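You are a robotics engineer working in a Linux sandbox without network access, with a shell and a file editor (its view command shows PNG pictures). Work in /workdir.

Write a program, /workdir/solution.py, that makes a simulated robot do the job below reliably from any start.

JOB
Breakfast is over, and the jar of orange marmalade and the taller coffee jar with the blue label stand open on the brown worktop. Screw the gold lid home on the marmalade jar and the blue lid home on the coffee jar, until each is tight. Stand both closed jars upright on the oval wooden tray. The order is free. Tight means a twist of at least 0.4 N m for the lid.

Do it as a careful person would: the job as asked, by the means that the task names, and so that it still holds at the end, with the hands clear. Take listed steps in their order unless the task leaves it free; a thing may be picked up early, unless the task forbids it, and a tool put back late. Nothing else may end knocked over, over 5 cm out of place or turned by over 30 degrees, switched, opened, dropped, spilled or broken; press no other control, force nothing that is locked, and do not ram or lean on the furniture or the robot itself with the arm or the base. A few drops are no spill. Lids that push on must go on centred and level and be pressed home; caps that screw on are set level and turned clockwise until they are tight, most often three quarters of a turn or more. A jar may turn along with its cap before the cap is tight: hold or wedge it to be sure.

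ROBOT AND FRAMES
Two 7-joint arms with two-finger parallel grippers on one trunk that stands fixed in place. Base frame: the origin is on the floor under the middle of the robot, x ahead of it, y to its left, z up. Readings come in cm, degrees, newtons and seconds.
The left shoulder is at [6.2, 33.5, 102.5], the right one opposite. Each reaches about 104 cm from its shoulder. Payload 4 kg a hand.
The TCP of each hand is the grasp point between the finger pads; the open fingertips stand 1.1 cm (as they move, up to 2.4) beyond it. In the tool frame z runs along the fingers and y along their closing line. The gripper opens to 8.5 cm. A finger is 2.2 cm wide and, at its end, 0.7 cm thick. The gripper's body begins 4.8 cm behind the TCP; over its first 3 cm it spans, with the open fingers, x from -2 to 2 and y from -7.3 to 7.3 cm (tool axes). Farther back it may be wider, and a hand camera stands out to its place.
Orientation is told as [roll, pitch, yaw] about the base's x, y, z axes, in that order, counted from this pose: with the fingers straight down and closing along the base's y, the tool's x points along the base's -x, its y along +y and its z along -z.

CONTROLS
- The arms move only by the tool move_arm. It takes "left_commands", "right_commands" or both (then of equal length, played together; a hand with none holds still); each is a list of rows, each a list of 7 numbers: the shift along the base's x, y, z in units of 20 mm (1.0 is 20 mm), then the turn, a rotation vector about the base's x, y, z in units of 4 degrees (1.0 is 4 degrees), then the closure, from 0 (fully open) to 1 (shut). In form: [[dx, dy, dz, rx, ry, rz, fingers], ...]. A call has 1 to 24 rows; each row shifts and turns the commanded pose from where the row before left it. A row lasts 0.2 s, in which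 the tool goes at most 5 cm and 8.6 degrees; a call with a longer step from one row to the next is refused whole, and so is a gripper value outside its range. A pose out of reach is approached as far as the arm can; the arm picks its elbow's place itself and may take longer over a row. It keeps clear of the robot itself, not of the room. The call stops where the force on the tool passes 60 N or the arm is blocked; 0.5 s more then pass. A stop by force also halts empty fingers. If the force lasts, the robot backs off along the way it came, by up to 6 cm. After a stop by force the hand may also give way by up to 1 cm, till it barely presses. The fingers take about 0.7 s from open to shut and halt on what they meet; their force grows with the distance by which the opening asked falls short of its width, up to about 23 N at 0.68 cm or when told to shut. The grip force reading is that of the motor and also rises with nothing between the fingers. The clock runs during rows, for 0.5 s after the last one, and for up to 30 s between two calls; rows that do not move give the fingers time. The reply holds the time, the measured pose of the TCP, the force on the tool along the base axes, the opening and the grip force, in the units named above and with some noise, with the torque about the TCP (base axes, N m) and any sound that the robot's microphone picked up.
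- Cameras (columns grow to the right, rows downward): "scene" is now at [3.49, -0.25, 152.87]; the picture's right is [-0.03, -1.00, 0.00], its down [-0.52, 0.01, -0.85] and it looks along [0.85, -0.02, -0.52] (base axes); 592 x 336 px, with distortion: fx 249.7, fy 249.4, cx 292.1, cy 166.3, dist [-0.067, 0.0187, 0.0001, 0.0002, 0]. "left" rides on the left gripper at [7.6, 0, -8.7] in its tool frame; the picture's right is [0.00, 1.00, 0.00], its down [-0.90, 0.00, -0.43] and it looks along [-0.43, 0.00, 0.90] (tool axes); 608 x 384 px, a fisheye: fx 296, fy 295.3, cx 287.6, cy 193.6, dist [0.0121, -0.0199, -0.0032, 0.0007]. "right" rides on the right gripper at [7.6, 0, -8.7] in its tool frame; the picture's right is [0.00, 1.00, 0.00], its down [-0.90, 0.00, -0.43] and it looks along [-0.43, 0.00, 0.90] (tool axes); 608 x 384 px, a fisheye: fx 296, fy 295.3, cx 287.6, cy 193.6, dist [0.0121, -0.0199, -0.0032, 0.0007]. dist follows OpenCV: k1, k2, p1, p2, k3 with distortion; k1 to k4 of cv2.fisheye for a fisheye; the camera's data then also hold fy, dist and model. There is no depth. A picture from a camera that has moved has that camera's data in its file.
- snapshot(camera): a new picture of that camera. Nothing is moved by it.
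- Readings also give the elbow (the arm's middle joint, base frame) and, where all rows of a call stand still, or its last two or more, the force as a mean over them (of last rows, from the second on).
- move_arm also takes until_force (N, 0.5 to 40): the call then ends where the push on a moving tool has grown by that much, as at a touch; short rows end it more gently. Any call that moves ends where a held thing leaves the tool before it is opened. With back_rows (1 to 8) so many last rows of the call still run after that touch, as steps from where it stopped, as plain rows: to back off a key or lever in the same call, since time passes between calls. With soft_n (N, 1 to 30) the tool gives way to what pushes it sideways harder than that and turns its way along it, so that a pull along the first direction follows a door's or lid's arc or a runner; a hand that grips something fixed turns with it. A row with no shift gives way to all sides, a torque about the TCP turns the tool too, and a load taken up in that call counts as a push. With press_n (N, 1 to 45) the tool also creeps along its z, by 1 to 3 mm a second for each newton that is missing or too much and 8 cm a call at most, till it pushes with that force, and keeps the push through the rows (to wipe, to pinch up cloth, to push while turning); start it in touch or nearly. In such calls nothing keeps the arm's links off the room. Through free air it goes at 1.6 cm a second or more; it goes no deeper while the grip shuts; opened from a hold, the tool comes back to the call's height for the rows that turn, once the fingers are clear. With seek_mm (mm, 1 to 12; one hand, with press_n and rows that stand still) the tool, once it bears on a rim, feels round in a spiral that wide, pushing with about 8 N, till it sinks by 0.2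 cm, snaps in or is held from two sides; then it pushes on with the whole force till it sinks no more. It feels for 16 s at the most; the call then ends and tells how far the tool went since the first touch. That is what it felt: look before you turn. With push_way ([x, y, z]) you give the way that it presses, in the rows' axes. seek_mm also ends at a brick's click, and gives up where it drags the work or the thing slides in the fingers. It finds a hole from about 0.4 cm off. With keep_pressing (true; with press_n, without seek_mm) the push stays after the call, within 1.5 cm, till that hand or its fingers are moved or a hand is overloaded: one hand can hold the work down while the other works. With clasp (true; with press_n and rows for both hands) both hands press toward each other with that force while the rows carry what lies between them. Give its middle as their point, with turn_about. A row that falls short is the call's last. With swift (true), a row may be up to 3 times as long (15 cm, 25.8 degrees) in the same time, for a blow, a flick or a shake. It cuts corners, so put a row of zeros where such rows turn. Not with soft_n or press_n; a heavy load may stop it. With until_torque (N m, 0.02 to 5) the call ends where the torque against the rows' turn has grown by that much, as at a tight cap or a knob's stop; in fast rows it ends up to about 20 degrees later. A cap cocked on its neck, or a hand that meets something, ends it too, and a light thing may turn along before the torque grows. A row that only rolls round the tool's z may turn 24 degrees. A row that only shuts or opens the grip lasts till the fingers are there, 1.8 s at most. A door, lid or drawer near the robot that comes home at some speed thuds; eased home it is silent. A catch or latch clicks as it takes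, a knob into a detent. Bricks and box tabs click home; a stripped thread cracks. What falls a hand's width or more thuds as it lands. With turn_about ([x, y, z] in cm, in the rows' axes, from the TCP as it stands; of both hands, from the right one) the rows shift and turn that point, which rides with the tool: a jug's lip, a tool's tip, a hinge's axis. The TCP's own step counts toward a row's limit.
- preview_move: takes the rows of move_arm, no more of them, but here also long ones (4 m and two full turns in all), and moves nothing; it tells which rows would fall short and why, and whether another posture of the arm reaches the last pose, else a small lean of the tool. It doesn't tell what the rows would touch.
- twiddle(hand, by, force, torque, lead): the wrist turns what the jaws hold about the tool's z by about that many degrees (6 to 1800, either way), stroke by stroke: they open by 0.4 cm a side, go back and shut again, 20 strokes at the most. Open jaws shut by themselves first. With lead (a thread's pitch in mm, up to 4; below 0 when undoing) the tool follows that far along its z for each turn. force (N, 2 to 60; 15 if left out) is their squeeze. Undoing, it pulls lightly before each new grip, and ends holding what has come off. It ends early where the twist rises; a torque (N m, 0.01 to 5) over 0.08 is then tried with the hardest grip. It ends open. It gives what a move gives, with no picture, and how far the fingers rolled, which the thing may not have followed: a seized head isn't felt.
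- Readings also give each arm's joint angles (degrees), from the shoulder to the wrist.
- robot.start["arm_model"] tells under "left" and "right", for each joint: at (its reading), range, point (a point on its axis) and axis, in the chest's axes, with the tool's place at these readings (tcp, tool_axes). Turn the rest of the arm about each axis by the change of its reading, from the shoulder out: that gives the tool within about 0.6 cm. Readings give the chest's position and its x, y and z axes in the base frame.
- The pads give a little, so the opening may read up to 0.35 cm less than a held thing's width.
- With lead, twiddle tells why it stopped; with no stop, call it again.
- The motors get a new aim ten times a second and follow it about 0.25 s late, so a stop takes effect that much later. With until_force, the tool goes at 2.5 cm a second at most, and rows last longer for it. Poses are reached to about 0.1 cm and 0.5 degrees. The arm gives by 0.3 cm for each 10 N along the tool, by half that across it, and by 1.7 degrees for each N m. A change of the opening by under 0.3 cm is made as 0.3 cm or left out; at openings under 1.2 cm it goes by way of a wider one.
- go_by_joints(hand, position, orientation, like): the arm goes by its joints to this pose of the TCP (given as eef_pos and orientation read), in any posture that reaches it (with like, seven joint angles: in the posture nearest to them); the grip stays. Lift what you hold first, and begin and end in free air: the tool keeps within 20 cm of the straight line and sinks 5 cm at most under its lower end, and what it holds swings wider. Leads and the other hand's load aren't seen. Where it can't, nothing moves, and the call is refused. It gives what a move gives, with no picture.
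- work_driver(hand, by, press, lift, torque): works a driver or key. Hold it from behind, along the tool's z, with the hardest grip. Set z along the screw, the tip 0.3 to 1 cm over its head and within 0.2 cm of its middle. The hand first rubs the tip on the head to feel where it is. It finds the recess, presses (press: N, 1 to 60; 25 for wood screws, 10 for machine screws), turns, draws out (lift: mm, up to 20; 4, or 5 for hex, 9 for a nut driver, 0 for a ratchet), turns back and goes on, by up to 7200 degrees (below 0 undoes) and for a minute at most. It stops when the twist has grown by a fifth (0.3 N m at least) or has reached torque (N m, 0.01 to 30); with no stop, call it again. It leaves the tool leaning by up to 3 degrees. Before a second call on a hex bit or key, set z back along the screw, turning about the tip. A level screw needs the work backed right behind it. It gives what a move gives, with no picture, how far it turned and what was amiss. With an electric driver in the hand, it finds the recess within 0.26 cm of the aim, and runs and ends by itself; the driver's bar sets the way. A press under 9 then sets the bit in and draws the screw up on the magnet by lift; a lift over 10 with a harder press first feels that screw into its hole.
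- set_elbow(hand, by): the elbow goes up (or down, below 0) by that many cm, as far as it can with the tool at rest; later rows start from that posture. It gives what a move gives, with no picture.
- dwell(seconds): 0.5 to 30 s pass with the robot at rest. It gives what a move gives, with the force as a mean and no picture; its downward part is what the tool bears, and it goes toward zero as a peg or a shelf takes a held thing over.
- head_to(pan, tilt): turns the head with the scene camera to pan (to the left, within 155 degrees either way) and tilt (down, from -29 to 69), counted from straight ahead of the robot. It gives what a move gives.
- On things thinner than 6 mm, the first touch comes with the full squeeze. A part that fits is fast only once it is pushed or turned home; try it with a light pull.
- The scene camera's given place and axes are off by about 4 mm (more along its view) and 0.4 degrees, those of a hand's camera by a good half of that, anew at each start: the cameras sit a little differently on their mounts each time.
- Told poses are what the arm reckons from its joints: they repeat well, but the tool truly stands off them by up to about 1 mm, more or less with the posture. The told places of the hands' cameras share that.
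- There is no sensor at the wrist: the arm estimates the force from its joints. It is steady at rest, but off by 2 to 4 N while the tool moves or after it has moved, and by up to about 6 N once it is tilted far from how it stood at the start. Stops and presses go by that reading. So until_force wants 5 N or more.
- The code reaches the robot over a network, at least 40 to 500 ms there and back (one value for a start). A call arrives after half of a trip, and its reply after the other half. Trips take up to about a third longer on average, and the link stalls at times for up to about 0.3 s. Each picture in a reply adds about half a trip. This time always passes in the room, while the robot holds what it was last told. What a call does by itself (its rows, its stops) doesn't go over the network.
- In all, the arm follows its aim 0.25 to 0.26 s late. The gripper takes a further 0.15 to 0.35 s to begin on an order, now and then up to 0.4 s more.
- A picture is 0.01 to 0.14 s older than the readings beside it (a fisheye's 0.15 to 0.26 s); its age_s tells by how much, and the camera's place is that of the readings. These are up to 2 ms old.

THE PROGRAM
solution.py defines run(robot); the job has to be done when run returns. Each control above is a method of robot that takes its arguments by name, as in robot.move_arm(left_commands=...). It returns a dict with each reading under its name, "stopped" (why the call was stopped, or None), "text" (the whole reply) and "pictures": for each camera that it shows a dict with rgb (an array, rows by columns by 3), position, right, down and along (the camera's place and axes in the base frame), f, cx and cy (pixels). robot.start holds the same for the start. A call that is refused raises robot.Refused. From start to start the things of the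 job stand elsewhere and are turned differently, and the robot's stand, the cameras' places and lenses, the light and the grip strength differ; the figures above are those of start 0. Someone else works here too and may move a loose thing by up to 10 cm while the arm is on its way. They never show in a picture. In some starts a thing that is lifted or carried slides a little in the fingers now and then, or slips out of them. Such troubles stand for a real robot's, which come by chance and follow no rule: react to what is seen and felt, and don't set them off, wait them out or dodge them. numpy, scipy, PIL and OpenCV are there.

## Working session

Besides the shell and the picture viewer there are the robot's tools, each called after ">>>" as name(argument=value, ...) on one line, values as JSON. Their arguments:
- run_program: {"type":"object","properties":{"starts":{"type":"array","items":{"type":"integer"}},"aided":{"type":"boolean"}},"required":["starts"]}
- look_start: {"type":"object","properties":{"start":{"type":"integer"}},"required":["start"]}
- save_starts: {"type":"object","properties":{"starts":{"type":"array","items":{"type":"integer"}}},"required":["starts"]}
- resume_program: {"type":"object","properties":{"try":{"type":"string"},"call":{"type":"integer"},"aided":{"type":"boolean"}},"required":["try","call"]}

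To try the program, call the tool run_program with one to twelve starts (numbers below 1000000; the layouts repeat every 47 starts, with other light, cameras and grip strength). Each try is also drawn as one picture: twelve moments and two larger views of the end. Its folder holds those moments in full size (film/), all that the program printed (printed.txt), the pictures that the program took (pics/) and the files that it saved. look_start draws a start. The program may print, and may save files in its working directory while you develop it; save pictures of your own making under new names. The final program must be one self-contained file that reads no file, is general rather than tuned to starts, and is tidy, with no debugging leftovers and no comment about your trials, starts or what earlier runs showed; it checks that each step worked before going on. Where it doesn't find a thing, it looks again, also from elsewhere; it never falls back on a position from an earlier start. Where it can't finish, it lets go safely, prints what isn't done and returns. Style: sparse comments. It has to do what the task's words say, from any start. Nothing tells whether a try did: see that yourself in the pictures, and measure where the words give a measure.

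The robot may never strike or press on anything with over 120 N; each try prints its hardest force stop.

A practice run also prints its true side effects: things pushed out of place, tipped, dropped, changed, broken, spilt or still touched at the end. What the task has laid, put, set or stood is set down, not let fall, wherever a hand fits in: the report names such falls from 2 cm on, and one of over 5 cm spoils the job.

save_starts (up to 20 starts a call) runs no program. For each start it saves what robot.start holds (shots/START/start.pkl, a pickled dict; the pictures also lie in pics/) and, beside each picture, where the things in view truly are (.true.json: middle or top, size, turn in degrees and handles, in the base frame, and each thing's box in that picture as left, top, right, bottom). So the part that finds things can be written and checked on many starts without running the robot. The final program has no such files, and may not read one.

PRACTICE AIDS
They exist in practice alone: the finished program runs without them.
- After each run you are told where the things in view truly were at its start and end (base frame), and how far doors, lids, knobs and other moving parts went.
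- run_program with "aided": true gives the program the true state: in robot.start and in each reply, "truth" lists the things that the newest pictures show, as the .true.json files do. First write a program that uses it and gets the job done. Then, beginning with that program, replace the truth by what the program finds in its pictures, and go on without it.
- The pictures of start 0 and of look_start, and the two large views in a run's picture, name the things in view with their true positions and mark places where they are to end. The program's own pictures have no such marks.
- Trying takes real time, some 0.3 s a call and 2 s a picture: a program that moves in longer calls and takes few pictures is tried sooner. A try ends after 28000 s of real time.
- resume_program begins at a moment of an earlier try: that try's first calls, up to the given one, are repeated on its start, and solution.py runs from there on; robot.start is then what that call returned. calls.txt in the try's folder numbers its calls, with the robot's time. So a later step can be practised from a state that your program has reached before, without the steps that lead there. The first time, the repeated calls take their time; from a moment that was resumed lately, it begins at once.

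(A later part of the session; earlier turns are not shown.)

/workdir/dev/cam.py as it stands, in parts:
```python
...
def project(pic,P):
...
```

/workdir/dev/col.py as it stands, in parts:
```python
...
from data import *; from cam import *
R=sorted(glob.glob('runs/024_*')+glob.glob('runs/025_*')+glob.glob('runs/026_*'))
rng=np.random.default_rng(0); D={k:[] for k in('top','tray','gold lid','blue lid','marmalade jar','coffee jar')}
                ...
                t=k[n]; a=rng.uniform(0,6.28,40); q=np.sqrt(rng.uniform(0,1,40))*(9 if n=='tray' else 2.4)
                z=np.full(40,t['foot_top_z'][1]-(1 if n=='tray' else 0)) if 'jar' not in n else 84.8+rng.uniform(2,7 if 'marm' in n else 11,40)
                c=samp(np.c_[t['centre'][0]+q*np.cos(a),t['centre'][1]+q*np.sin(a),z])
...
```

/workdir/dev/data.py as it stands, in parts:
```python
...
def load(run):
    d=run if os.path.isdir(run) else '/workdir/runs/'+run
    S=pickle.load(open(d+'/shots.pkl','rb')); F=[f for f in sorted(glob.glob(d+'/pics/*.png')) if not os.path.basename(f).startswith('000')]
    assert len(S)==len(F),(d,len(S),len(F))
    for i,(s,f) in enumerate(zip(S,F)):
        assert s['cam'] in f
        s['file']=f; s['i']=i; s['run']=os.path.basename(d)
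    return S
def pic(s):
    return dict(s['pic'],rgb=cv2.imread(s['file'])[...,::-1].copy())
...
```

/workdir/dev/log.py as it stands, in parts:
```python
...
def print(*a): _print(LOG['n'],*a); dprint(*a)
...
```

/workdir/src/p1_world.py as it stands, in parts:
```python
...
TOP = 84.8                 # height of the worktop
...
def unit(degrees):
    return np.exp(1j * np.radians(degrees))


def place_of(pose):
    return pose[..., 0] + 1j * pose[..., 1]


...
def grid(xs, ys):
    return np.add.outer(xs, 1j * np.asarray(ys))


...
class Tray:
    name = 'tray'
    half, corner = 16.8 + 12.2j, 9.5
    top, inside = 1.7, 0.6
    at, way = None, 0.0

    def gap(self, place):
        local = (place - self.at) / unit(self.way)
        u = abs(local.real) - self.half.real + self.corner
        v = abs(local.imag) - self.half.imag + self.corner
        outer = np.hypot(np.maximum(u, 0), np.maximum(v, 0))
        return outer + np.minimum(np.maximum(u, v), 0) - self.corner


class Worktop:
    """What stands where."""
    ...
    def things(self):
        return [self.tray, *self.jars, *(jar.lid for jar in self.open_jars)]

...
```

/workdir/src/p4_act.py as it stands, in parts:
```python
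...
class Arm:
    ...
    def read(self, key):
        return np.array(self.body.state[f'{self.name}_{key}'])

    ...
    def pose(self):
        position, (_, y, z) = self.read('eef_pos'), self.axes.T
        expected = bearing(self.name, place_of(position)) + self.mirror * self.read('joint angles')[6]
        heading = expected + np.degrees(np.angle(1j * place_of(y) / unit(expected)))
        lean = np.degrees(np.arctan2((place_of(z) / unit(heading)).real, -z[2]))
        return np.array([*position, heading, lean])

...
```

View /workdir/dev/m.png

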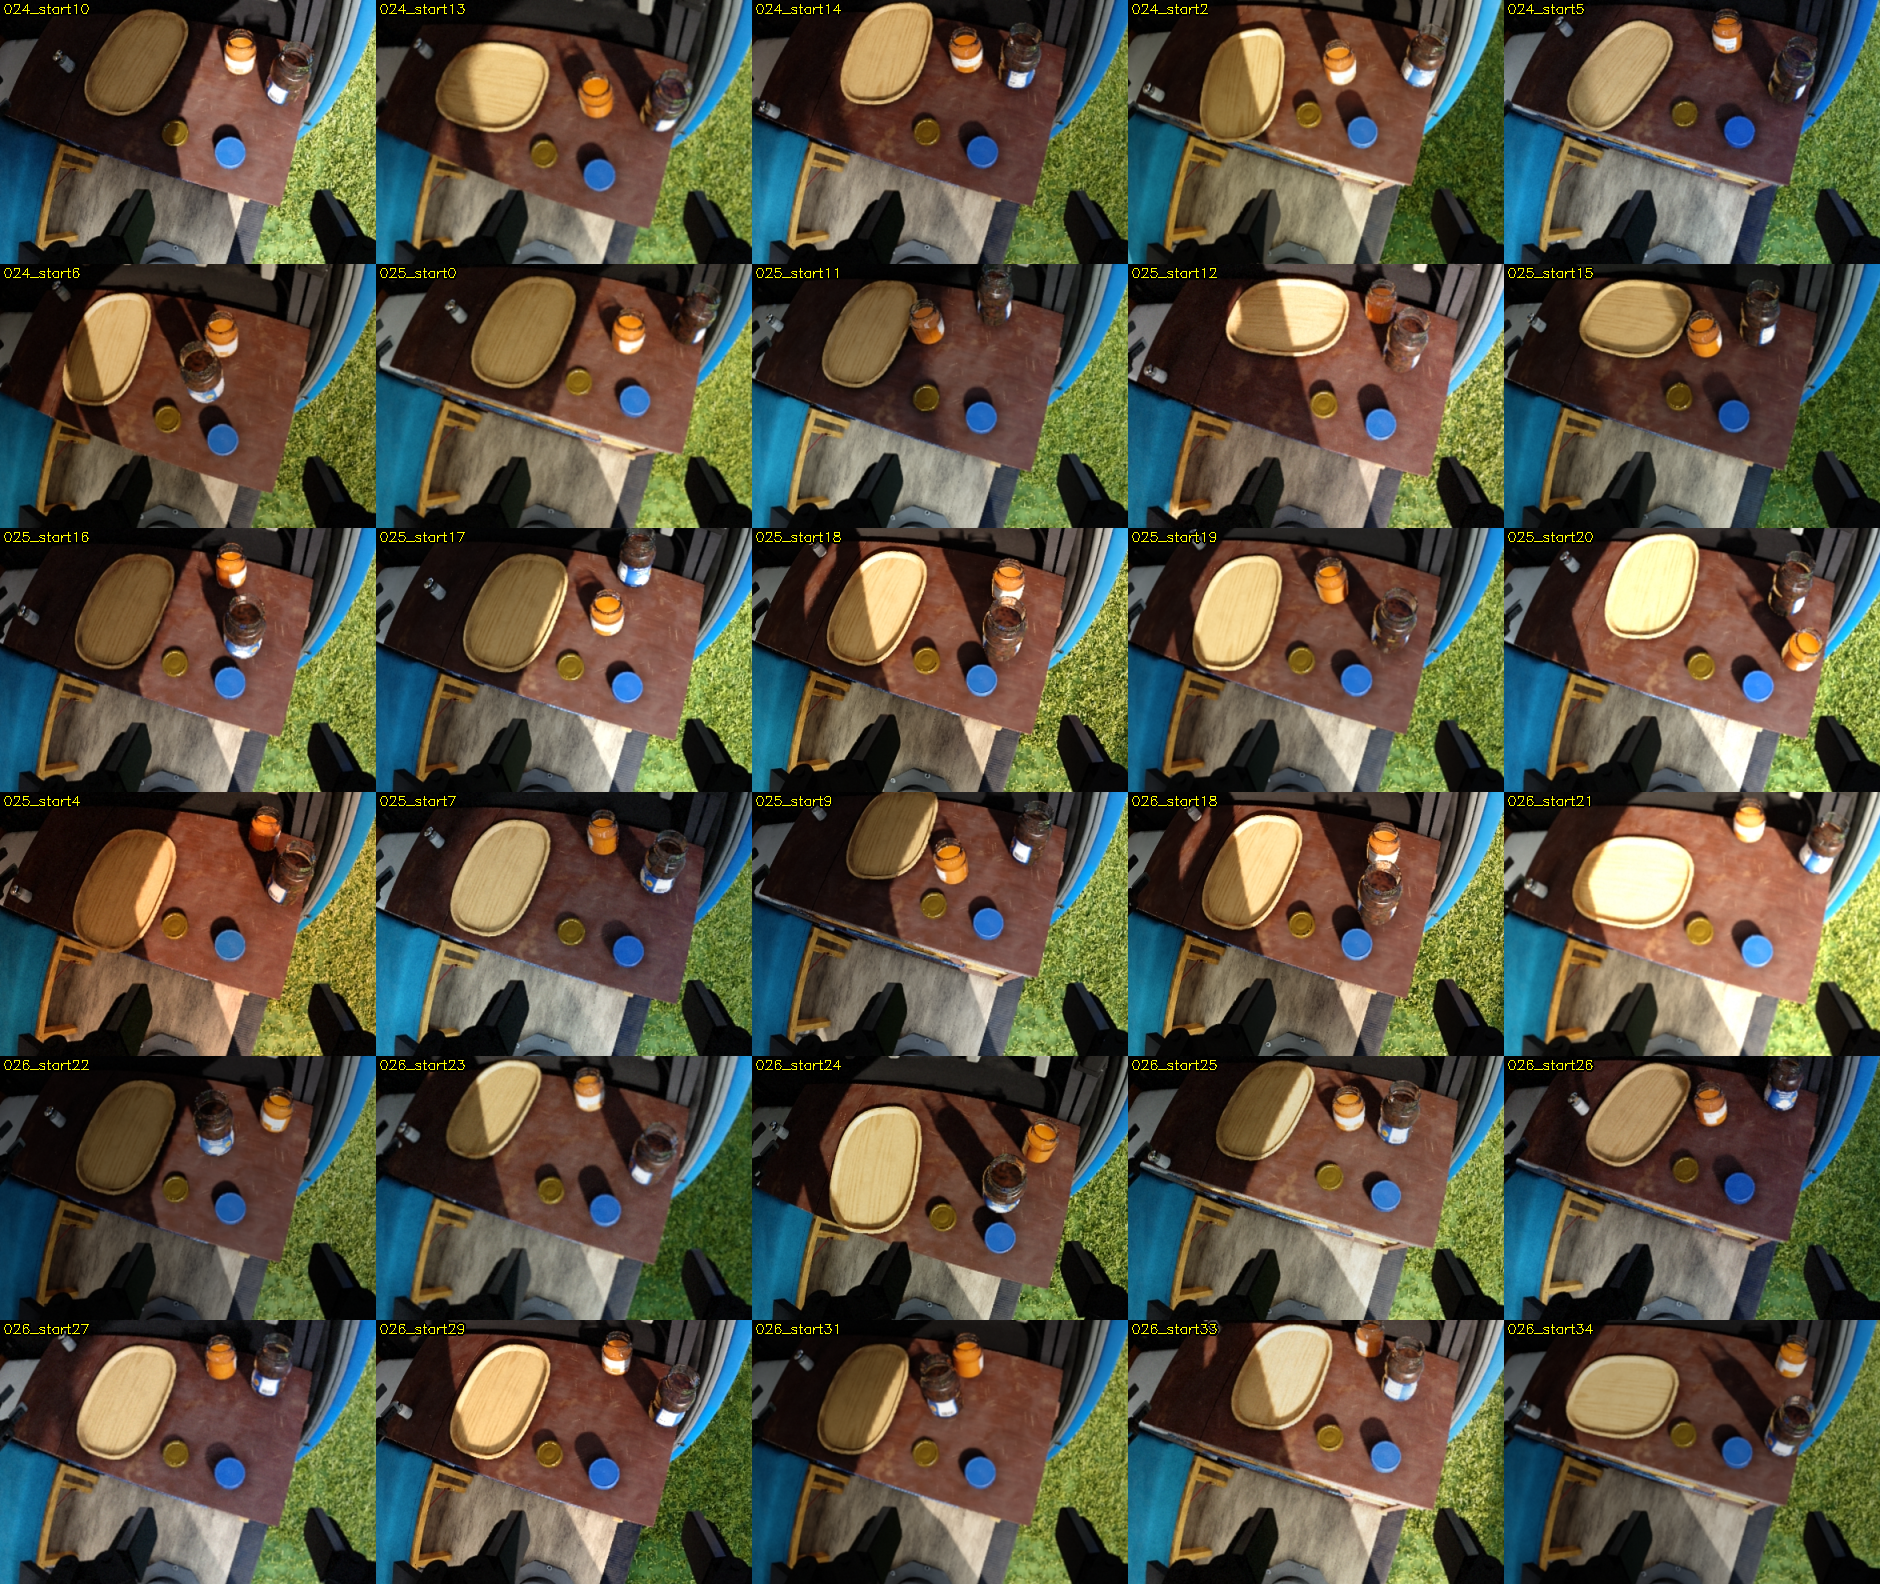

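```bash
cd /workdir; sed -i '/^def load/d' dev/cam.py; python dev/col.py
```

```text
0 coffee jar [-0.17  0.1   0.27  0.42  0.66] [-0.44 -0.05  0.11  0.24  0.43] [3.01 3.79 4.29 4.65 5.22]
0 marmalade jar [0.04 0.36 0.48 0.56 0.87] [0.03 0.41 0.83 1.24 1.87] [4.69 5.13 5.36 5.48 5.55]
0 blue lid [-1.33 -1.12 -0.96 -0.81 -0.6 ] [-0.77 -0.62 -0.55 -0.49 -0.41] [3.17 3.51 3.81 4.05 4.34]
0 gold lid [0.2  0.26 0.29 0.33 0.4 ] [0.77 1.23 1.4  1.53 1.71] [4.43 4.67 4.81 4.93 5.11]
0 tray [0.07 0.14 0.2  0.26 0.32] [0.24 0.35 0.43 0.56 0.7 ] [4.62 4.85 5.28 5.44 5.55]
0 top [0.   0.35 0.44 0.53 0.69] [-0.22  0.06  0.17  0.27  0.77] [3.25 4.28 4.69 4.91 5.28]
3 coffee jar [-0.62 -0.32 -0.17 -0.03  0.19] [-0.62 -0.24 -0.1   0.02  0.17] [-1.63 -0.88 -0.41 -0.13  0.49]
3 marmalade jar [-0.4  -0.09  0.02  0.12  0.45] [-0.17  0.2   0.6   1.02  1.67] [-0.06  0.39  0.63  0.75  0.96]
3 blue lid [-1.79 -1.57 -1.41 -1.25 -1.03] [-0.9  -0.84 -0.78 -0.68 -0.59] [-1.23 -1.06 -0.93 -0.8  -0.59]
3 gold lid [-0.25 -0.19 -0.16 -0.13 -0.09] [0.56 1.01 1.17 1.29 1.47] [-0.12  0.01  0.07  0.16  0.35]
3 tray [-0.39 -0.32 -0.26 -0.18 -0.11] [-0.02  0.09  0.26  0.35  0.44] [-0.17  0.01  0.56  0.78  0.94]
3 top [-0.42 -0.08 -0.01  0.08  0.25] [-0.42 -0.13 -0.04  0.04  0.57] [-1.46 -0.33  0.    0.08  0.55]
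```

View /workdir/dev/m.png

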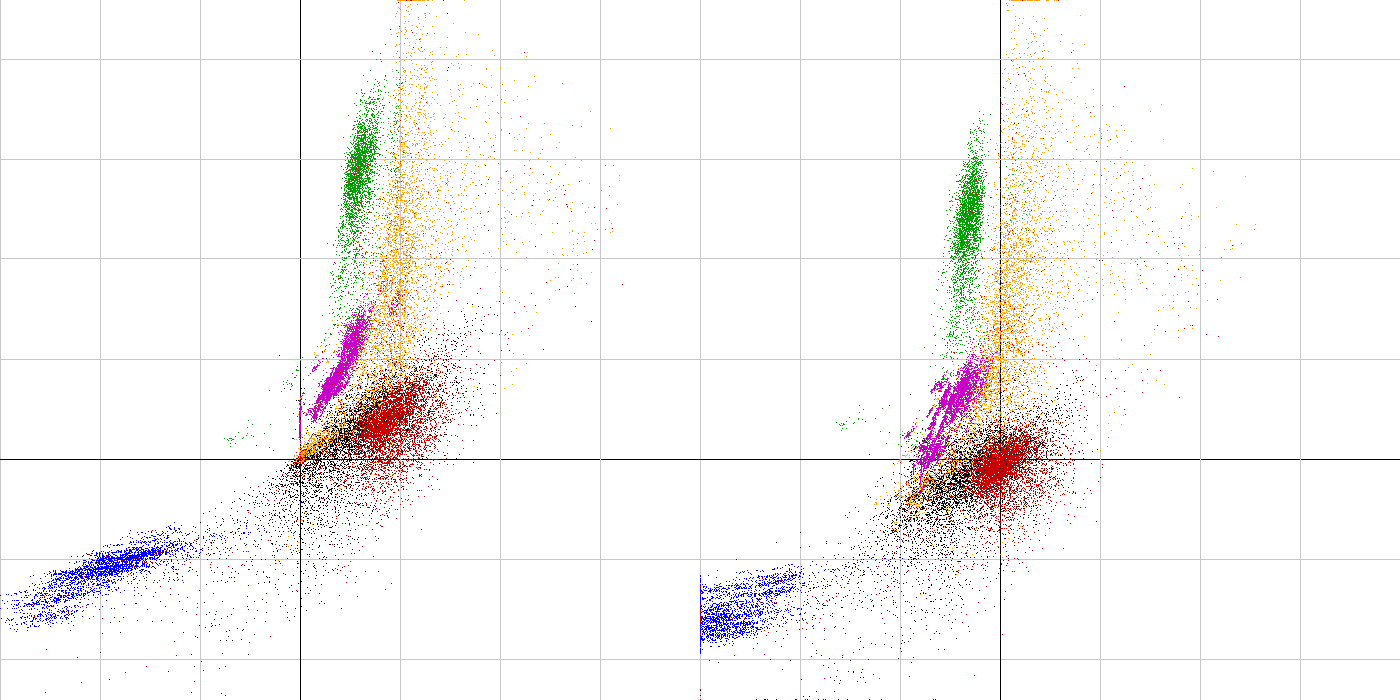

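```bash
cd /workdir; cat > dev/prof.py <<'E'
import sys,glob; sys.path.insert(0,'dev')
from data import *; from cam import *
R=sorted(glob.glob('runs/024_*')+glob.glob('runs/025_*')+glob.glob('runs/026_*'))
def emap(rgb):
    L=np.log(cv2.GaussianBlur(rgb.astype(np.float32),(0,0),1.0)+15)
    gx=cv2.Sobel(L,-1,1,0,scale=1/8); gy=cv2.Sobel(L,-1,0,1,scale=1/8)
    g=gx+1j*gy; p=(abs(g)**2).sum(-1)
    return (g*g).sum(-1)/(cv2.GaussianBlur(p,(0,0),2)+p+.03**2*3)*2
def sc(p,E,P,T):
    uv=project(p,P); t=project(p,P+.05*T)-uv; t=t[...,0]+1j*t[...,1]; t/=abs(t)+1e-9
    ok=(uv[...,0]>0)&(uv[...,0]<E.shape[1]-1)&(uv[...,1]>0)&(uv[...,1]<280)
    e=E[uv[...,1].round().astype(int).clip(0,E.shape[0]-1),uv[...,0].round().astype(int).clip(0,E.shape[1]-1)]
    return -(e*t.conj()**2).real*ok,ok
rs=np.arange(1.5,5,.05); hs=np.arange(-1,18,.1); Rr,Hh=np.meshgrid(rs,hs)
acc={}
for r in R:
    for s in load(r):
        if s['cam']=='scene' or not s['tag'].startswith(('aim','watch','survey')): continue
        p=pic(s); E=None
        for j,n in enumerate(('marmalade jar','coffee jar')):
            if n not in s['truth'] or s['truth'][n]['tilt']>0: continue
            t=s['truth'][n]; c=complex(*t['centre'][:2]); z0=t['foot_top_z'][0]; o=complex(*p['position'][:2])-c; d=abs(o); o/=d
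            if d<12 or d>32 or (np.array(t['centre'])-p['position'])@p['along']<.8*d: continue
            if E is None: E=emap(p['rgb'])
            def pt(phi): q=c+Rr*o*np.exp(1j*phi); return np.stack([q.real,q.imag,Hh+z0],-1)
            for kind,phis in (('side',[np.arccos(Rr/d),-np.arccos(Rr/d)]),('near',np.radians([-60,-40,-20,0,20,40,60])),('far',np.radians([120,150,180,210,240]))):
                for phi in phis:
                    tt=1j*o*np.exp(1j*phi)
                    v,ok=sc(p,E,pt(phi),np.array([0,0,1.]) if kind=='side' else np.array([tt.real,tt.imag,0]))
                    a=acc.setdefault((n,s['closed'][j],kind),[0,0]); a[0]=a[0]+v; a[1]=a[1]+ok
out=[]
for k in sorted(acc):
    m=acc[k][0]/(acc[k][1]+1); im=cv2.resize(cv2.applyColorMap((m[::-1]*280+30).clip(0,255).astype(np.uint8),cv2.COLORMAP_TURBO),None,fx=2,fy=5,interpolation=0)
    for h in range(0,18): y=int((17.95-h)*50); cv2.line(im,(0,y),(8,y),(255,255,255)); cv2.putText(im,str(h),(10,y+4),0,.4,(255,255,255))
    for x in (2,3,4): cv2.line(im,(int((x-1.5)*40)+1,0),(int((x-1.5)*40)+1,950),(128,128,128))
    cv2.putText(im,k[0][:4]+str(int(k[1]))+k[2],(20,945),0,.5,(255,255,255)); out.append(im)
    if k[2]=='side': print(k,acc[k][1].max(),[(round(float(hs[i]),1),round(float(rs[m[i].argmax()]),2),round(float(m[i].max()),2)) for i in range(10,len(hs)-8,5) if m[i].max()>.2])
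cv2.imwrite('dev/m.png',np.hstack(out))
E
python dev/prof.py
```

```text
('coffee jar', False, 'side') 590 [(-0.0, 4.05, 0.57), (0.5, 4.15, 0.6), (1.0, 4.1, 0.63), (1.5, 4.15, 0.65), (2.0, 4.2, 0.68), (2.5, 4.2, 0.64), (3.0, 4.15, 0.62), (3.5, 4.15, 0.62), (4.0, 4.15, 0.62), (4.5, 4.05, 0.57), (5.0, 4.05, 0.51), (5.5, 4.0, 0.41), (6.0, 3.45, 0.36), (6.5, 3.5, 0.33), (7.0, 3.6, 0.41), (7.5, 3.7, 0.45), (8.0, 3.95, 0.49), (8.5, 4.0, 0.52), (9.0, 3.75, 0.52), (9.5, 3.75, 0.54), (10.0, 3.8, 0.54), (10.5, 3.8, 0.52), (11.0, 3.8, 0.54), (11.5, 3.85, 0.55), (12.0, 3.75, 0.47), (12.5, 3.7, 0.41), (13.0, 3.2, 0.28), (13.5, 3.25, 0.28), (14.0, 3.0, 0.27), (14.5, 2.9, 0.33), (15.0, 2.95, 0.36), (15.5, 3.05, 0.38), (16.0, 3.0, 0.38), (16.5, 2.85, 0.31), (17.0, 2.7, 0.28)]
('coffee jar', True, 'side') 258 [(-0.0, 4.05, 0.5), (0.5, 4.05, 0.59), (1.0, 4.05, 0.66), (1.5, 4.1, 0.7), (2.0, 4.15, 0.72), (2.5, 4.15, 0.66), (3.0, 4.15, 0.61), (3.5, 4.1, 0.59), (4.0, 4.1, 0.61), (4.5, 3.95, 0.52), (5.0, 3.8, 0.48), (5.5, 3.65, 0.38), (6.0, 3.4, 0.38), (6.5, 3.5, 0.48), (7.0, 3.6, 0.49), (7.5, 3.7, 0.58), (8.0, 3.8, 0.6), (8.5, 3.8, 0.59), (9.0, 3.75, 0.62), (9.5, 3.8, 0.61), (10.0, 3.85, 0.58), (10.5, 3.9, 0.56), (11.0, 3.85, 0.56), (11.5, 3.9, 0.54), (12.0, 3.4, 0.46), (12.5, 3.3, 0.41), (13.0, 3.25, 0.46), (13.5, 3.15, 0.52), (14.0, 3.2, 0.61), (14.5, 3.3, 0.66), (15.0, 3.25, 0.64), (15.5, 3.2, 0.67), (16.0, 3.25, 0.66), (16.5, 3.15, 0.61), (17.0, 3.05, 0.51)]
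('marmalade jar', False, 'side') 403 [(-0.0, 3.6, 0.62), (0.5, 3.6, 0.63), (1.0, 3.65, 0.68), (1.5, 3.7, 0.67), (2.0, 3.7, 0.67), (2.5, 3.7, 0.67), (3.0, 3.65, 0.63), (3.5, 3.7, 0.61), (4.0, 3.7, 0.59), (4.5, 3.7, 0.56), (5.0, 3.7, 0.53), (5.5, 3.8, 0.47), (6.0, 3.55, 0.48), (6.5, 3.35, 0.57), (7.0, 3.5, 0.59), (7.5, 3.55, 0.52), (8.0, 3.5, 0.43), (8.5, 2.6, 0.37), (9.0, 2.65, 0.44), (9.5, 2.65, 0.39), (10.0, 2.55, 0.39), (10.5, 2.6, 0.36), (11.0, 2.7, 0.26), (11.5, 2.45, 0.2)]
('marmalade jar', True, 'side') 297 [(-0.0, 3.65, 0.63), (0.5, 3.7, 0.65), (1.0, 3.65, 0.65), (1.5, 3.7, 0.66), (2.0, 3.7, 0.68), (2.5, 3.7, 0.69), (3.0, 3.7, 0.68), (3.5, 3.75, 0.68), (4.0, 3.75, 0.62), (4.5, 3.7, 0.56), (5.0, 3.75, 0.5), (5.5, 3.5, 0.47), (6.0, 3.15, 0.47), (6.5, 3.35, 0.55), (7.0, 3.5, 0.5), (7.5, 3.4, 0.48), (8.0, 3.5, 0.39), (8.5, 2.9, 0.36), (9.0, 3.05, 0.43), (9.5, 2.9, 0.45), (10.0, 2.65, 0.45), (10.5, 2.7, 0.59), (11.0, 2.75, 0.53), (11.5, 2.75, 0.3)]
```

View /workdir/dev/m.png

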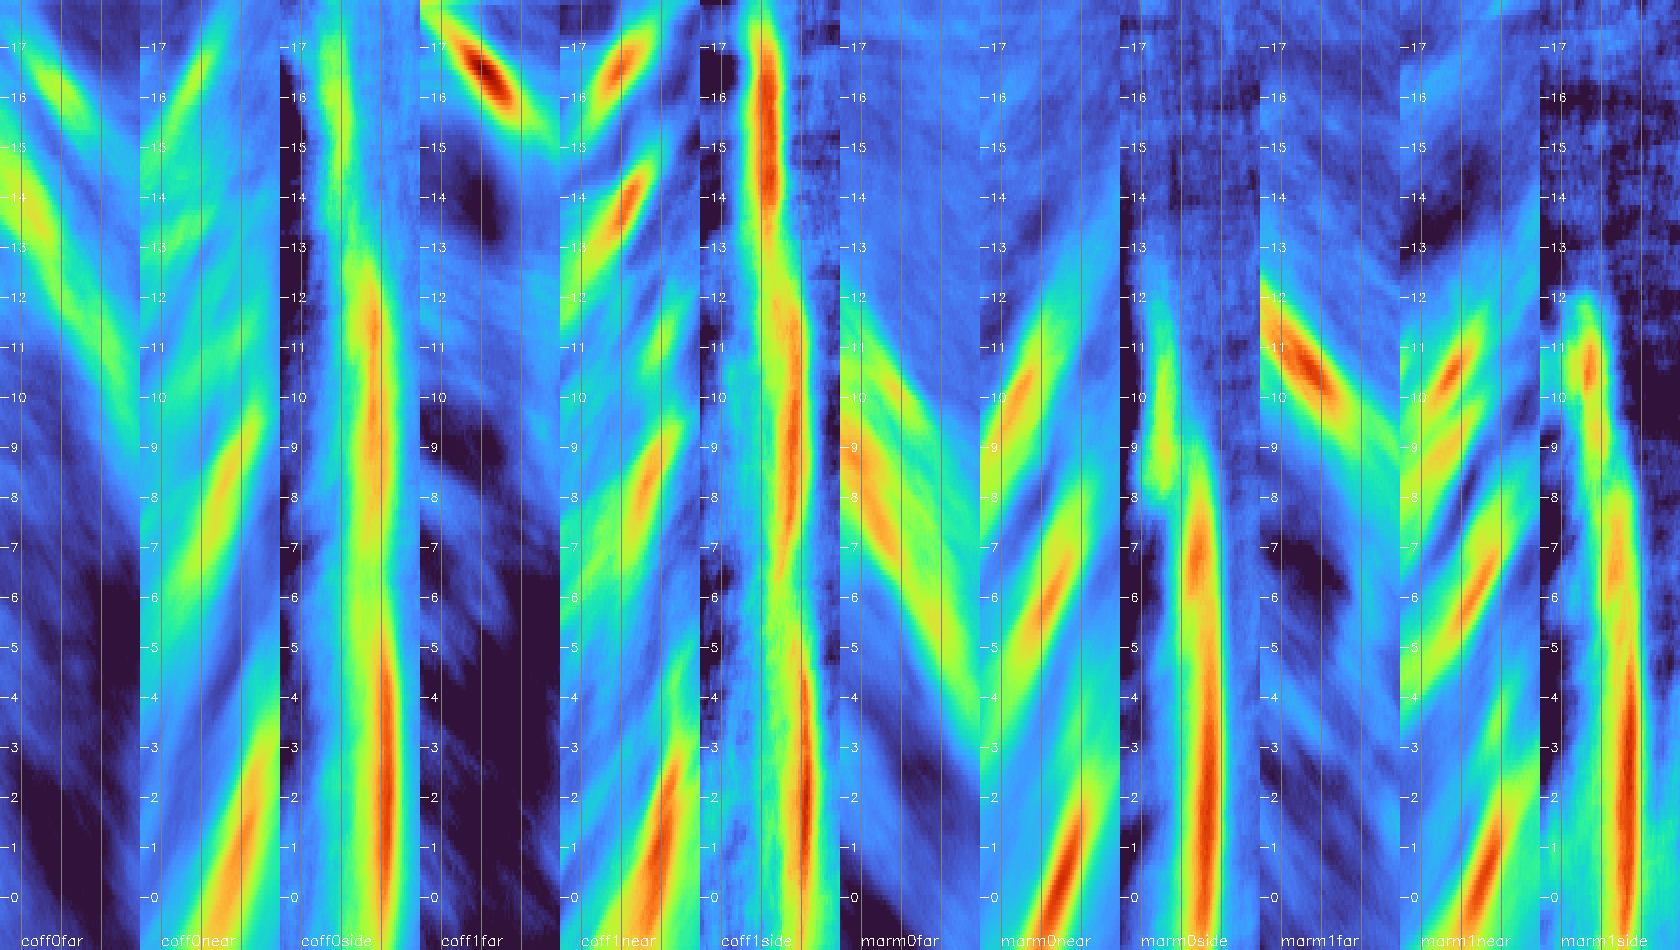

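```bash
cd /workdir; cat > dev/prof2.py <<'E'
import sys,glob; sys.path.insert(0,'dev')
from data import *; from cam import *
R=sorted(glob.glob('runs/024_*')+glob.glob('runs/025_*')+glob.glob('runs/026_*'))
F=[];T=[];W=[]
U,V=np.meshgrid(np.arange(-1.1,1.1,.0025),np.arange(-.7,.7,.0025))
for r in R:
    S=load(r); b=[s for s in S if 'blue lid' in s['known']][0]['known']['blue lid']['centre']
    for s in S:
        if s['cam']=='scene' or not s['tag'].startswith(('aim','watch','survey','centre')): continue
        p=pic(s)
        if s['i']%3==0: F.append(cv2.remap(p['rgb'],(U*p['f']+p['cx']).astype('f4'),(V*p['fy']+p['cy']).astype('f4'),1).max(-1))
        if s['cam']=='right' and s['tag']=='survey' and s['i']<6 and 'tray' in s['known']:
            t=s['known']['tray']; X,Y=np.meshgrid(np.arange(-20,20,.05),np.arange(-15,15,.05)); q=complex(*t['centre'][:2])+(X+1j*Y)*np.exp(1j*np.radians(t['yaw']+90))
            uv=project(p,np.stack([q.real,q.imag,X*0+86.5],-1)).astype('f4'); T.append(cv2.remap(p['rgb'],uv[...,0],uv[...,1],1))
            X,Y=np.meshgrid(np.arange(-15,45,.1),np.arange(-20,80,.1)); 
            uv=project(p,np.stack([X+b[0],Y+b[1],X*0+84.8],-1)).astype('f4'); W.append(cv2.remap(p['rgb'],uv[...,0],uv[...,1],1))
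f=np.percentile(F,60,axis=0).astype('u1'); f=np.dstack([f]*3)
for u in np.arange(-1,1.01,.2): cv2.line(f,(int((u+1.1)/.0025),0),(int((u+1.1)/.0025),999),(255,0,0))
for v in np.arange(-.6,.61,.2): cv2.line(f,(0,int((v+.7)/.0025)),(999,int((v+.7)/.0025)),(255,0,0))
t=np.median(T,0).astype('u1'); 
a=np.radians(np.arange(0,360,5))
def gap(l,half=16.8+12.2j,corner=9.5):
    u=abs(l.real)-half.real+corner; v=abs(l.imag)-half.imag+corner
    return np.hypot(np.maximum(u,0),np.maximum(v,0))+np.minimum(np.maximum(u,v),0)-corner
X,Y=np.meshgrid(np.arange(-20,20,.05),np.arange(-15,15,.05)); g=gap(X+1j*Y); 
m=cv2.GaussianBlur(t[...,1].astype('f4'),(0,0),2)
for d in range(0,91,10):
    o=[]
    for an in (d,180-d,180+d,-d):
        rr=np.arange(10,19,.05); q=rr*np.exp(1j*np.radians(an)); v=cv2.remap(m,((q.real+20)*20).astype('f4')[None],((q.imag+15)*20).astype('f4')[None],1,borderMode=cv2.BORDER_REPLICATE)[0]
        k=np.flatnonzero(v>75)[-1]; o.append(rr[k])
    print(d,np.round(o,2),np.round(gap(np.mean(o)*np.exp(1j*np.radians(d))),2))
t[abs(g)<.03]=(0,255,255)
w=np.median(W,0).astype('u1'); w[:,::100]=(0,255,255); w[::100]=(0,255,255)
im=np.zeros((1160,1480,3),'u1'); im[:f.shape[0],:f.shape[1]]=f; im[560:1160,:800]=t; im[:1000,880:1480]=w
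cv2.imwrite('dev/m.png',im[...,::-1])
E
python dev/prof2.py
```

```text
0 [16.65 16.85 16.85 16.65] -0.05
10 [16.75 16.95 17.05 16.8 ] -0.17
20 [16.9  16.95 17.2  16.9 ] -0.3
30 [16.55 16.6  16.85 16.6 ] -0.43
40 [15.65 15.75 16.05 15.8 ] -0.62
50 [14.55 14.6  14.85 14.7 ] -0.7
60 [13.6 13.6 13.8 13.8] -0.34
70 [12.8  12.8  13.   12.95] -0.09
80 [12.3  12.25 12.45 12.45] -0.03
90 [12.1 12.1 12.3 12.3] 0.0
```

View /workdir/dev/m.png

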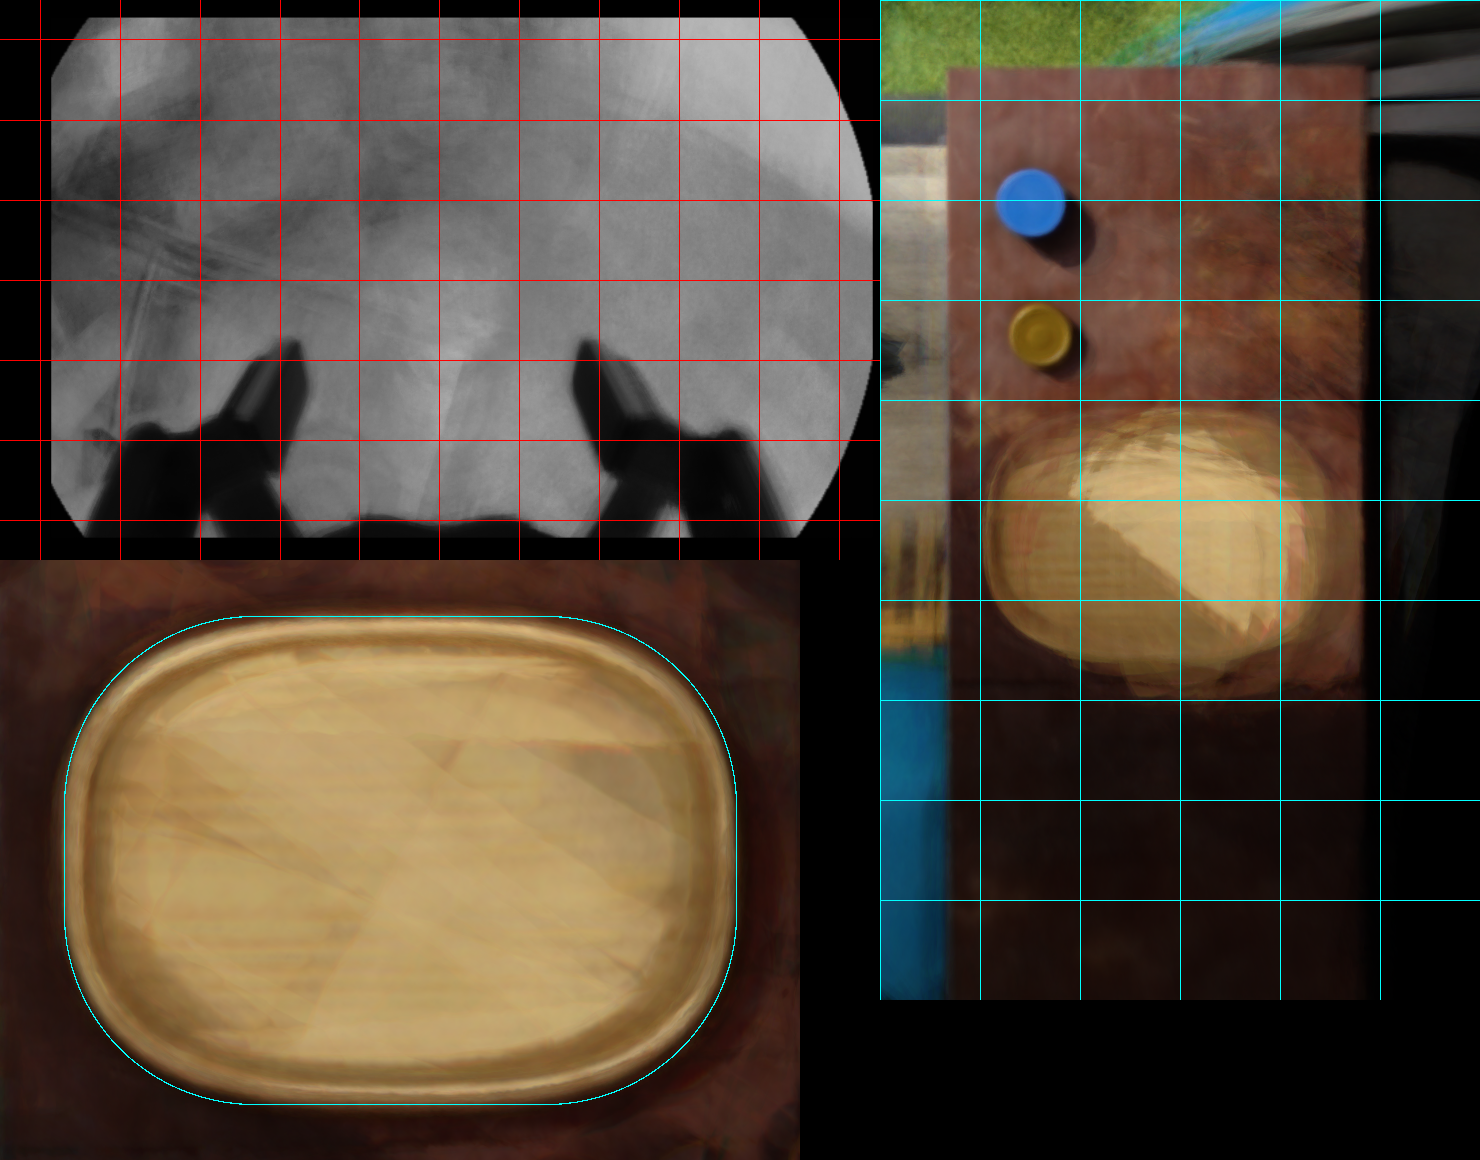

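```bash
cd /workdir; sed -i 's/16.8 + 12.2j, 9.5/16.8 + 12.2j, 10.7/' src/p1_world.py
cat > src/p2_see.py <<'E'


# ---------------------------------------------------------------- seeing

# Range of hue and least saturation in the plane of log(red / green) and log(green / blue).
TINTS = {'brown': (-15, 42, 0.12), 'wood': (53, 100, 0.15), 'gold': (68, 115, 0.5),
         'orange': (38, 76, 0.7), 'blue': (180, 280, 0.25)}


class View:
    """A picture, as maps of oriented edges and of tints, with its camera."""

    def __init__(self, picture):
        self.camera = picture
        self.at, self.z = place_of(np.array(picture['position'])), picture['position'][2]
        self.rgb = cv2.GaussianBlur(picture['rgb'].astype(np.float32), (0, 0), 1.0)
        light = np.log(self.rgb + 15)
        slope = (cv2.Sobel(light, -1, 1, 0) + 1j * cv2.Sobel(light, -1, 0, 1)) / 8
        power = (abs(slope) ** 2).sum(-1)
        edges = 2 * (slope ** 2).sum(-1) / (power + cv2.GaussianBlur(power, (0, 0), 2) + 0.003)
        self.edges = np.dstack([edges.real, edges.imag]).astype(np.float32)
        red, green, blue = np.moveaxis(np.log(self.rgb + 4), -1, 0)
        self.chroma = red - green + 1j * (green - blue)
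        self.open = np.ones(power.shape, np.float32)
        if picture['model'] == 'fisheye':
            rows, columns = np.indices(power.shape)
            u, v = abs(columns - picture['cx']) / picture['f'], (rows - picture['cy']) / picture['fy']
            fingers = v > np.interp(u, [0.3, 0.32, 0.43, 0.57], [0.57, 0.13, 0.13, 0.33])
            self.open[fingers | (np.hypot(u, v) > 1.05)] = 0

    def project(self, place, z):
        """The pixels of points, as column + i row."""
        camera, k, offset = self.camera, self.camera['dist'], place - self.at
        x, y, depth = (offset.real * a + offset.imag * b + (z - self.z) * c
                       for a, b, c in (camera['right'], camera['down'], camera['along']))
        side = np.hypot(x, y) + 1e-9
        angle = np.minimum(np.arctan2(side, depth), 1.3)
        if camera['model'] == 'fisheye':
            size = angle * np.polyval([*k[::-1], 1], angle ** 2)
        else:
            size = np.tan(angle) * np.polyval([k[4], k[1], k[0], 1], np.tan(angle) ** 2)
        return camera['cx'] + 1j * camera['cy'] + (camera['f'] * x + 1j * camera['fy'] * y) * size / side

    def tint(self, name):
        low, high, least = TINTS[name]
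        turned = self.chroma / unit((low + high) / 2)
        inside = (high - low) / 2 - abs(np.degrees(np.angle(turned)))
        return (np.clip(0.5 + inside / 8, 0, 1) * np.clip(2 * abs(turned) / least - 1.5, 0, 1)).astype(np.float32)

    def range(self, jars):
        """How far each pixel sees before it meets the fingers or one of the jars."""
        far = 500 * self.open
        for jar in jars:
            rings = self.project(jar.at + jar.radius * unit(np.arange(0, 360, 20)), TOP + np.c_[0, jar.top].T).ravel()
            hull = cv2.convexHull(np.c_[rings.real, rings.imag].round().astype(np.int32))
            cover = cv2.fillConvexPoly(np.full_like(far, 500), hull, float(jar.gap(self.at)))
            far = np.minimum(far, cover)
        return far


def sample(layer, pixels):
    return cv2.remap(layer, pixels.real.astype(np.float32), pixels.imag.astype(np.float32), cv2.INTER_LINEAR)


def arc(radius, height, span=180, count=16):
    """Edge marks round a circle: place, height and the edge's direction in both."""
    way = unit(span * (2 * np.arange(count) + 1 - count) / count)
    return [(radius * w, height, 1j * w, 0) for w in way]


def sides(*profile):
    return [(radius * unit(side), height, 0, 1) for radius, height in profile for side in (-80, 80)]


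def spots(marks):
    return [mark[:2] for mark in marks]


class Look:
    """What a thing shows to a camera on its x side: edges, and spots with and without its tint."""

    def __init__(self, edges, tint, within, without=(), weight=1.0):
        self.edges, self.tint = np.array(edges).T, tint
        self.spots = np.array([*within, *without]).T
        self.signs = weight * np.array([1 / len(within)] * len(within) + [-1 / len(without) for _ in without])


def lid_look(lid, tint):
    r, h = lid.radius, lid.height
    return Look(arc(r - 0.1, h - 0.1, count=24) + arc(r, 0.1, 60, 6), tint,
                spots(arc(0.8 * r, h, count=10) + arc(0.35 * r, h, count=3)),
                spots(arc(r + 1.2, 0, 90, 6) + arc(-r - 1.2, h, 90, 6)))


def marmalade_look(closed):
    edges = sides(*((3.6, h) for h in np.arange(0.7, 7.5, 0.9))) + arc(3.55, 0.4, 70, 8) + arc(3.6, 6.15, 50, 3)
    edges += arc(2.8, 10.5) + arc(3.0, 9.3, 60, 4) if closed else arc(2.65, 10.25, count=12) + sides((2.7, 9.2))
    return Look(edges, 'orange', [spot for h in (0.9, 3, 5, 6.8) for spot in spots(arc(3.5, h, 65, 5))],
                spots(sides((4.8, 1), (4.8, 3), (4.8, 5)) + arc(4.9, 0, 70, 4)))


def coffee_look(closed):
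    edges = sides(*zip((4, 4.05, 4.05, 4, 3.85, 3.7, 3.8, 3.9, 3.9, 3.8), (0.8, 1.8, 2.8, 3.8, 5, 7.2, 8.2, 9.3, 10.4, 11.5)))
    edges += arc(3.95, 0.7, 70, 8) + arc(3.75, 8.3, 60, 5)
    if closed:
        edges += sides((3.25, 14.4), (3.25, 15.7)) + arc(3.1, 16.45) + arc(3.25, 13.85, 60, 5)
        return Look(edges, 'blue', spots(arc(2.2, 16.5, count=6) + arc(3.25, 15.2, 60, 4)), spots(sides((4.6, 15.2), (4.6, 16.2))), 0.5)
    edges += sides((3.0, 14.5), (3.0, 15.6)) + arc(2.95, 16.2, count=12)
    return Look(edges, 'blue', [spot for h in (2.5, 4.5, 7) for spot in spots(arc(3.8, h, 65, 5))], spots(sides((5.2, 2.5), (5.2, 5))), 0.5)


def tray_look():
    way = unit(np.arange(5, 360, 10))
    middle = Tray.half - Tray.corner * (1 + 1j)
    rim = middle.real * np.sign(way.real) + 1j * middle.imag * np.sign(way.imag) + Tray.corner * way
    rim = np.append(rim, grid([-4, 0, 4], [-Tray.half.imag, Tray.half.imag]))
    way = np.append(way, [-1j, 1j] * 3)
    return Look([(p, 1.6, 1j * w, 0) for p, w in zip(rim, way)], 'wood',
                [(p, 1) for p in np.append(rim - 2 * way, rim[::3] / 2)], [(p, 1) for p in rim + 2 * way])


def corner_look():
    """The worktop's front right corner."""
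    steps = np.arange(1.5, 40, 2)
    line = np.concatenate([steps, 1j * steps])
    inward = np.repeat([1j, 1], len(steps))
    return Look([(p, 0, 1j * w, 0) for p, w in zip(line, inward)], 'brown',
                [(p, 0) for p in np.append(line + inward, line + 3 * inward)],
                [(p, 0) for p in np.append(line - inward, line - 3 * inward)])


def match(views, look, jars, places, ways=None, floor=0.0):
    """How well the views show a look at each of the places."""
    total = seen = 0.0
    for view in views:
        turn = (unit(ways) if ways is not None else np.exp(1j * np.angle(view.at - places)))[:, None]
        far, base = view.range(jars), TOP + np.reshape(floor, (-1, 1))

        place, z = places[:, None] + turn * look.edges[0], base + look.edges[1].real
        pixels = view.project(place, z)
        along = view.project(place + 0.05 * turn * look.edges[2], z + 0.05 * look.edges[3].real) - pixels
        visible = sample(far, pixels) > abs(place - view.at)
        edge = sample(view.edges, pixels).view(np.complex64)[..., 0]
        total += (-(edge * np.exp(-2j * np.angle(along))).real * visible).mean(1)
        seen += visible.mean(1)

        place = places[:, None] + turn * look.spots[0]
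        pixels = view.project(place, base + look.spots[1].real)
        total += (sample(view.tint(look.tint), pixels) * (sample(far, pixels) > abs(place - view.at))) @ look.signs
    return total / (seen + 0.5)
E
cat > dev/vis.py <<'E'
import sys,glob,time; sys.path.insert(0,'/workdir/dev')
from data import *
exec(open('/workdir/src/p1_world.py').read()); exec(open('/workdir/src/p2_see.py').read())
def runs(*pats): return sorted(sum((glob.glob('/workdir/runs/'+p+'_*') for p in pats or('024','025','026')),[]))
def groups(S):
    G=[]
    for s in S:
        t=s['tag'].split('<')[0]
        if t=='survey' and s['cam']!='scene' and G and G[-1][0]['tag'].startswith('survey'): G[-1].append(s)
        elif t=='survey' or t=='watch' and s['cam']!='scene' or t not in('watch','aim'): G.append([s])
        else: G[-1].append(s)
    return G
def true_top(s):
    top=Worktop(); k=s['known']
    for j,c in zip(top.jars,s['closed']): j.closed=c
    for t in top.things:
        if t.name in k:
            t.at=complex(*k[t.name]['centre'][:2])
            if t is top.tray: t.way=k[t.name]['yaw']+90
            else: t.floor=k[t.name]['foot_top_z'][0]-TOP
    return top
E
cat > dev/v1.py <<'E'
from vis import *
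from multiprocessing import Pool
def one(r):
    out=[]
    for g in groups(load(r)):
        if not g[0]['tag'].startswith('survey'): continue
        top=true_top(g[-1]); V=[View(pic(s)) for s in g[:3]]
        m,c=top.jars
        if not any(j.closed for j in top.jars) and not out: corner=c.lid.at-8.2-13.2j
        P=corner+grid(np.arange(2,41,.7),np.arange(2,66,.7)).ravel()
        for t in top.things[1:]:
            look={m:lambda:marmalade_look(m.closed),c:lambda:coffee_look(c.closed),m.lid:lambda:lid_look(m.lid,'gold'),c.lid:lambda:lid_look(c.lid,'blue')}[t]()
            jars=[] if t is not c else [m]
            t0=time.time(); s=match(V,look,jars,P,floor=.6*(top.tray.gap(P)<0)); t0=time.time()-t0
            near=abs(P-t.at)<1.5; far=abs(P-t.at)>3
            Q=P[near][s[near].argmax()]+grid(*[np.arange(-.7,.71,.1)]*2).ravel(); f=match(V,look,jars,Q,floor=t.floor)
            e=Q[f.argmax()]-t.at
            out.append((t.name+str(getattr(t,'closed',''))[:1],r[14:],g[0]['n'],s[near].max(),f.max(),s[far].max(),e,P[far][s[far].argmax()]-t.at,t0))
    return out
if __name__=='__main__':
    O=sum(Pool(2).map(one,runs()[::int(sys.argv[1])]),[])
    for n in sorted({o[0] for o in O}):
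        A=[o for o in O if o[0]==n]; p=lambda v:np.percentile(v,[0,5,50,95,100]).round(2)
        print(n,len(A),'true',p([o[4] for o in A]),'false',p([o[5] for o in A]),'margin',p([o[3]-o[5] for o in A]),'err',p([abs(o[6]) for o in A]),np.mean([o[6] for o in A]).round(2),'t',round(np.mean([o[8] for o in A]),2))
        for o in sorted(A,key=lambda o:o[3]-o[5])[:3]: print('    ',o[1],o[2],*np.round(o[3:6],2),*np.round(o[6:8],1))
E
cd dev; time python v1.py 2
```

```text
blue lid 60 true [1.07 1.4  1.63 1.73 1.74] false [0.3  0.37 0.46 0.55 0.56] margin [0.67 0.8  1.09 1.28 1.3 ] err [0.   0.   0.22 0.6  0.85] (0.02+0.09j) t 0.08
     025_start16 88 1.11 1.17 0.44 (-0.2+0.2j) (8.5+0.7j)
     025_start0 80 1.09 1.12 0.37 (0.1-0.3j) (1.4+16.7j)
     025_start0 155 1.05 1.07 0.3 (-0.1-0.2j) (28.7+11.8j)
coffee jarF 60 true [0.3  0.33 0.47 0.68 0.71] false [0.37 0.4  0.51 0.55 0.56] margin [-0.31 -0.26 -0.05  0.21  0.23] err [0.   0.14 0.42 0.73 0.92] (0.18+0.01j) t 0.11
     026_start18 4 0.25 0.31 0.56 (-0.6+0j) (-8.5+1.8j)
     025_start18 4 0.26 0.33 0.53 (-0.1+0.1j) (-8.5+1.8j)
     026_start18 31 0.25 0.3 0.5 (-0.5-0.2j) (-9.9+7.4j)
coffee jarT 41 true [0.71 0.75 0.99 1.13 1.15] false [0.18 0.19 0.26 0.35 0.39] margin [0.35 0.46 0.65 0.86 0.88] err [0.   0.1  0.32 0.54 1.06] (0.06+0.13j) t 0.13
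     026_start26 264 0.68 0.72 0.33 (-0.2-0.5j) (-3.4+0.2j)
     026_start26 244 0.7 0.71 0.26 (-0.2-0.3j) (-3.4+0.2j)
     026_start26 147 0.85 0.86 0.39 (-0.4+0.3j) (3.2-1.1j)
gold lid 51 true [1.08 1.11 1.2  1.32 1.34] false [0.29 0.32 0.43 0.49 0.54] margin [0.5  0.56 0.73 0.83 0.87] err [0.   0.14 0.4  0.59 0.71] (-0.07+0.2j) t 0.08
     025_start20 31 0.97 1.13 0.48 (-0.1-0.1j) (-0.2-13j)
     025_start12 29 1.07 1.13 0.54 (0.1+0.3j) (-0.9-8.1j)
     025_start12 4 1.06 1.12 0.52 (0.2+0.5j) (-0.2-13j)
marmalade jarF 51 true [0.43 0.54 0.82 1.11 1.2 ] false [0.36 0.37 0.43 0.49 0.57] margin [-0.01  0.09  0.34  0.6   0.73] err [0.   0.14 0.41 0.86 1.1 ] (0.06+0.23j) t 0.11
     026_start33 51 0.39 0.45 0.4 (0.3+0.4j) (-28.1+2.6j)
     026_start33 72 0.42 0.43 0.4 0.6j (-27.4+1.9j)
     026_start26 70 0.44 0.52 0.36 (0.1+0.3j) (-19.1+2.7j)
marmalade jarT 50 true [0.08 0.15 0.56 1.03 1.1 ] false [0.26 0.32 0.39 0.54 0.66] margin [-0.4  -0.3   0.09  0.57  0.7 ] err [0.14 0.2  0.5  1.07 1.25] (0.24+0.16j) t 0.12
     026_start22 199 0.08 0.11 0.47 (0.4+0.4j) (-18+5.6j)
     026_start22 124 0.06 0.08 0.38 (0.5+0j) (-3.3+7.7j)
     024_start10 166 0.15 0.18 0.46 (0.2+0.5j) (-16.2+8.7j)
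real	0m23.417s
user	0m43.571s
sys	0m2.371s
```

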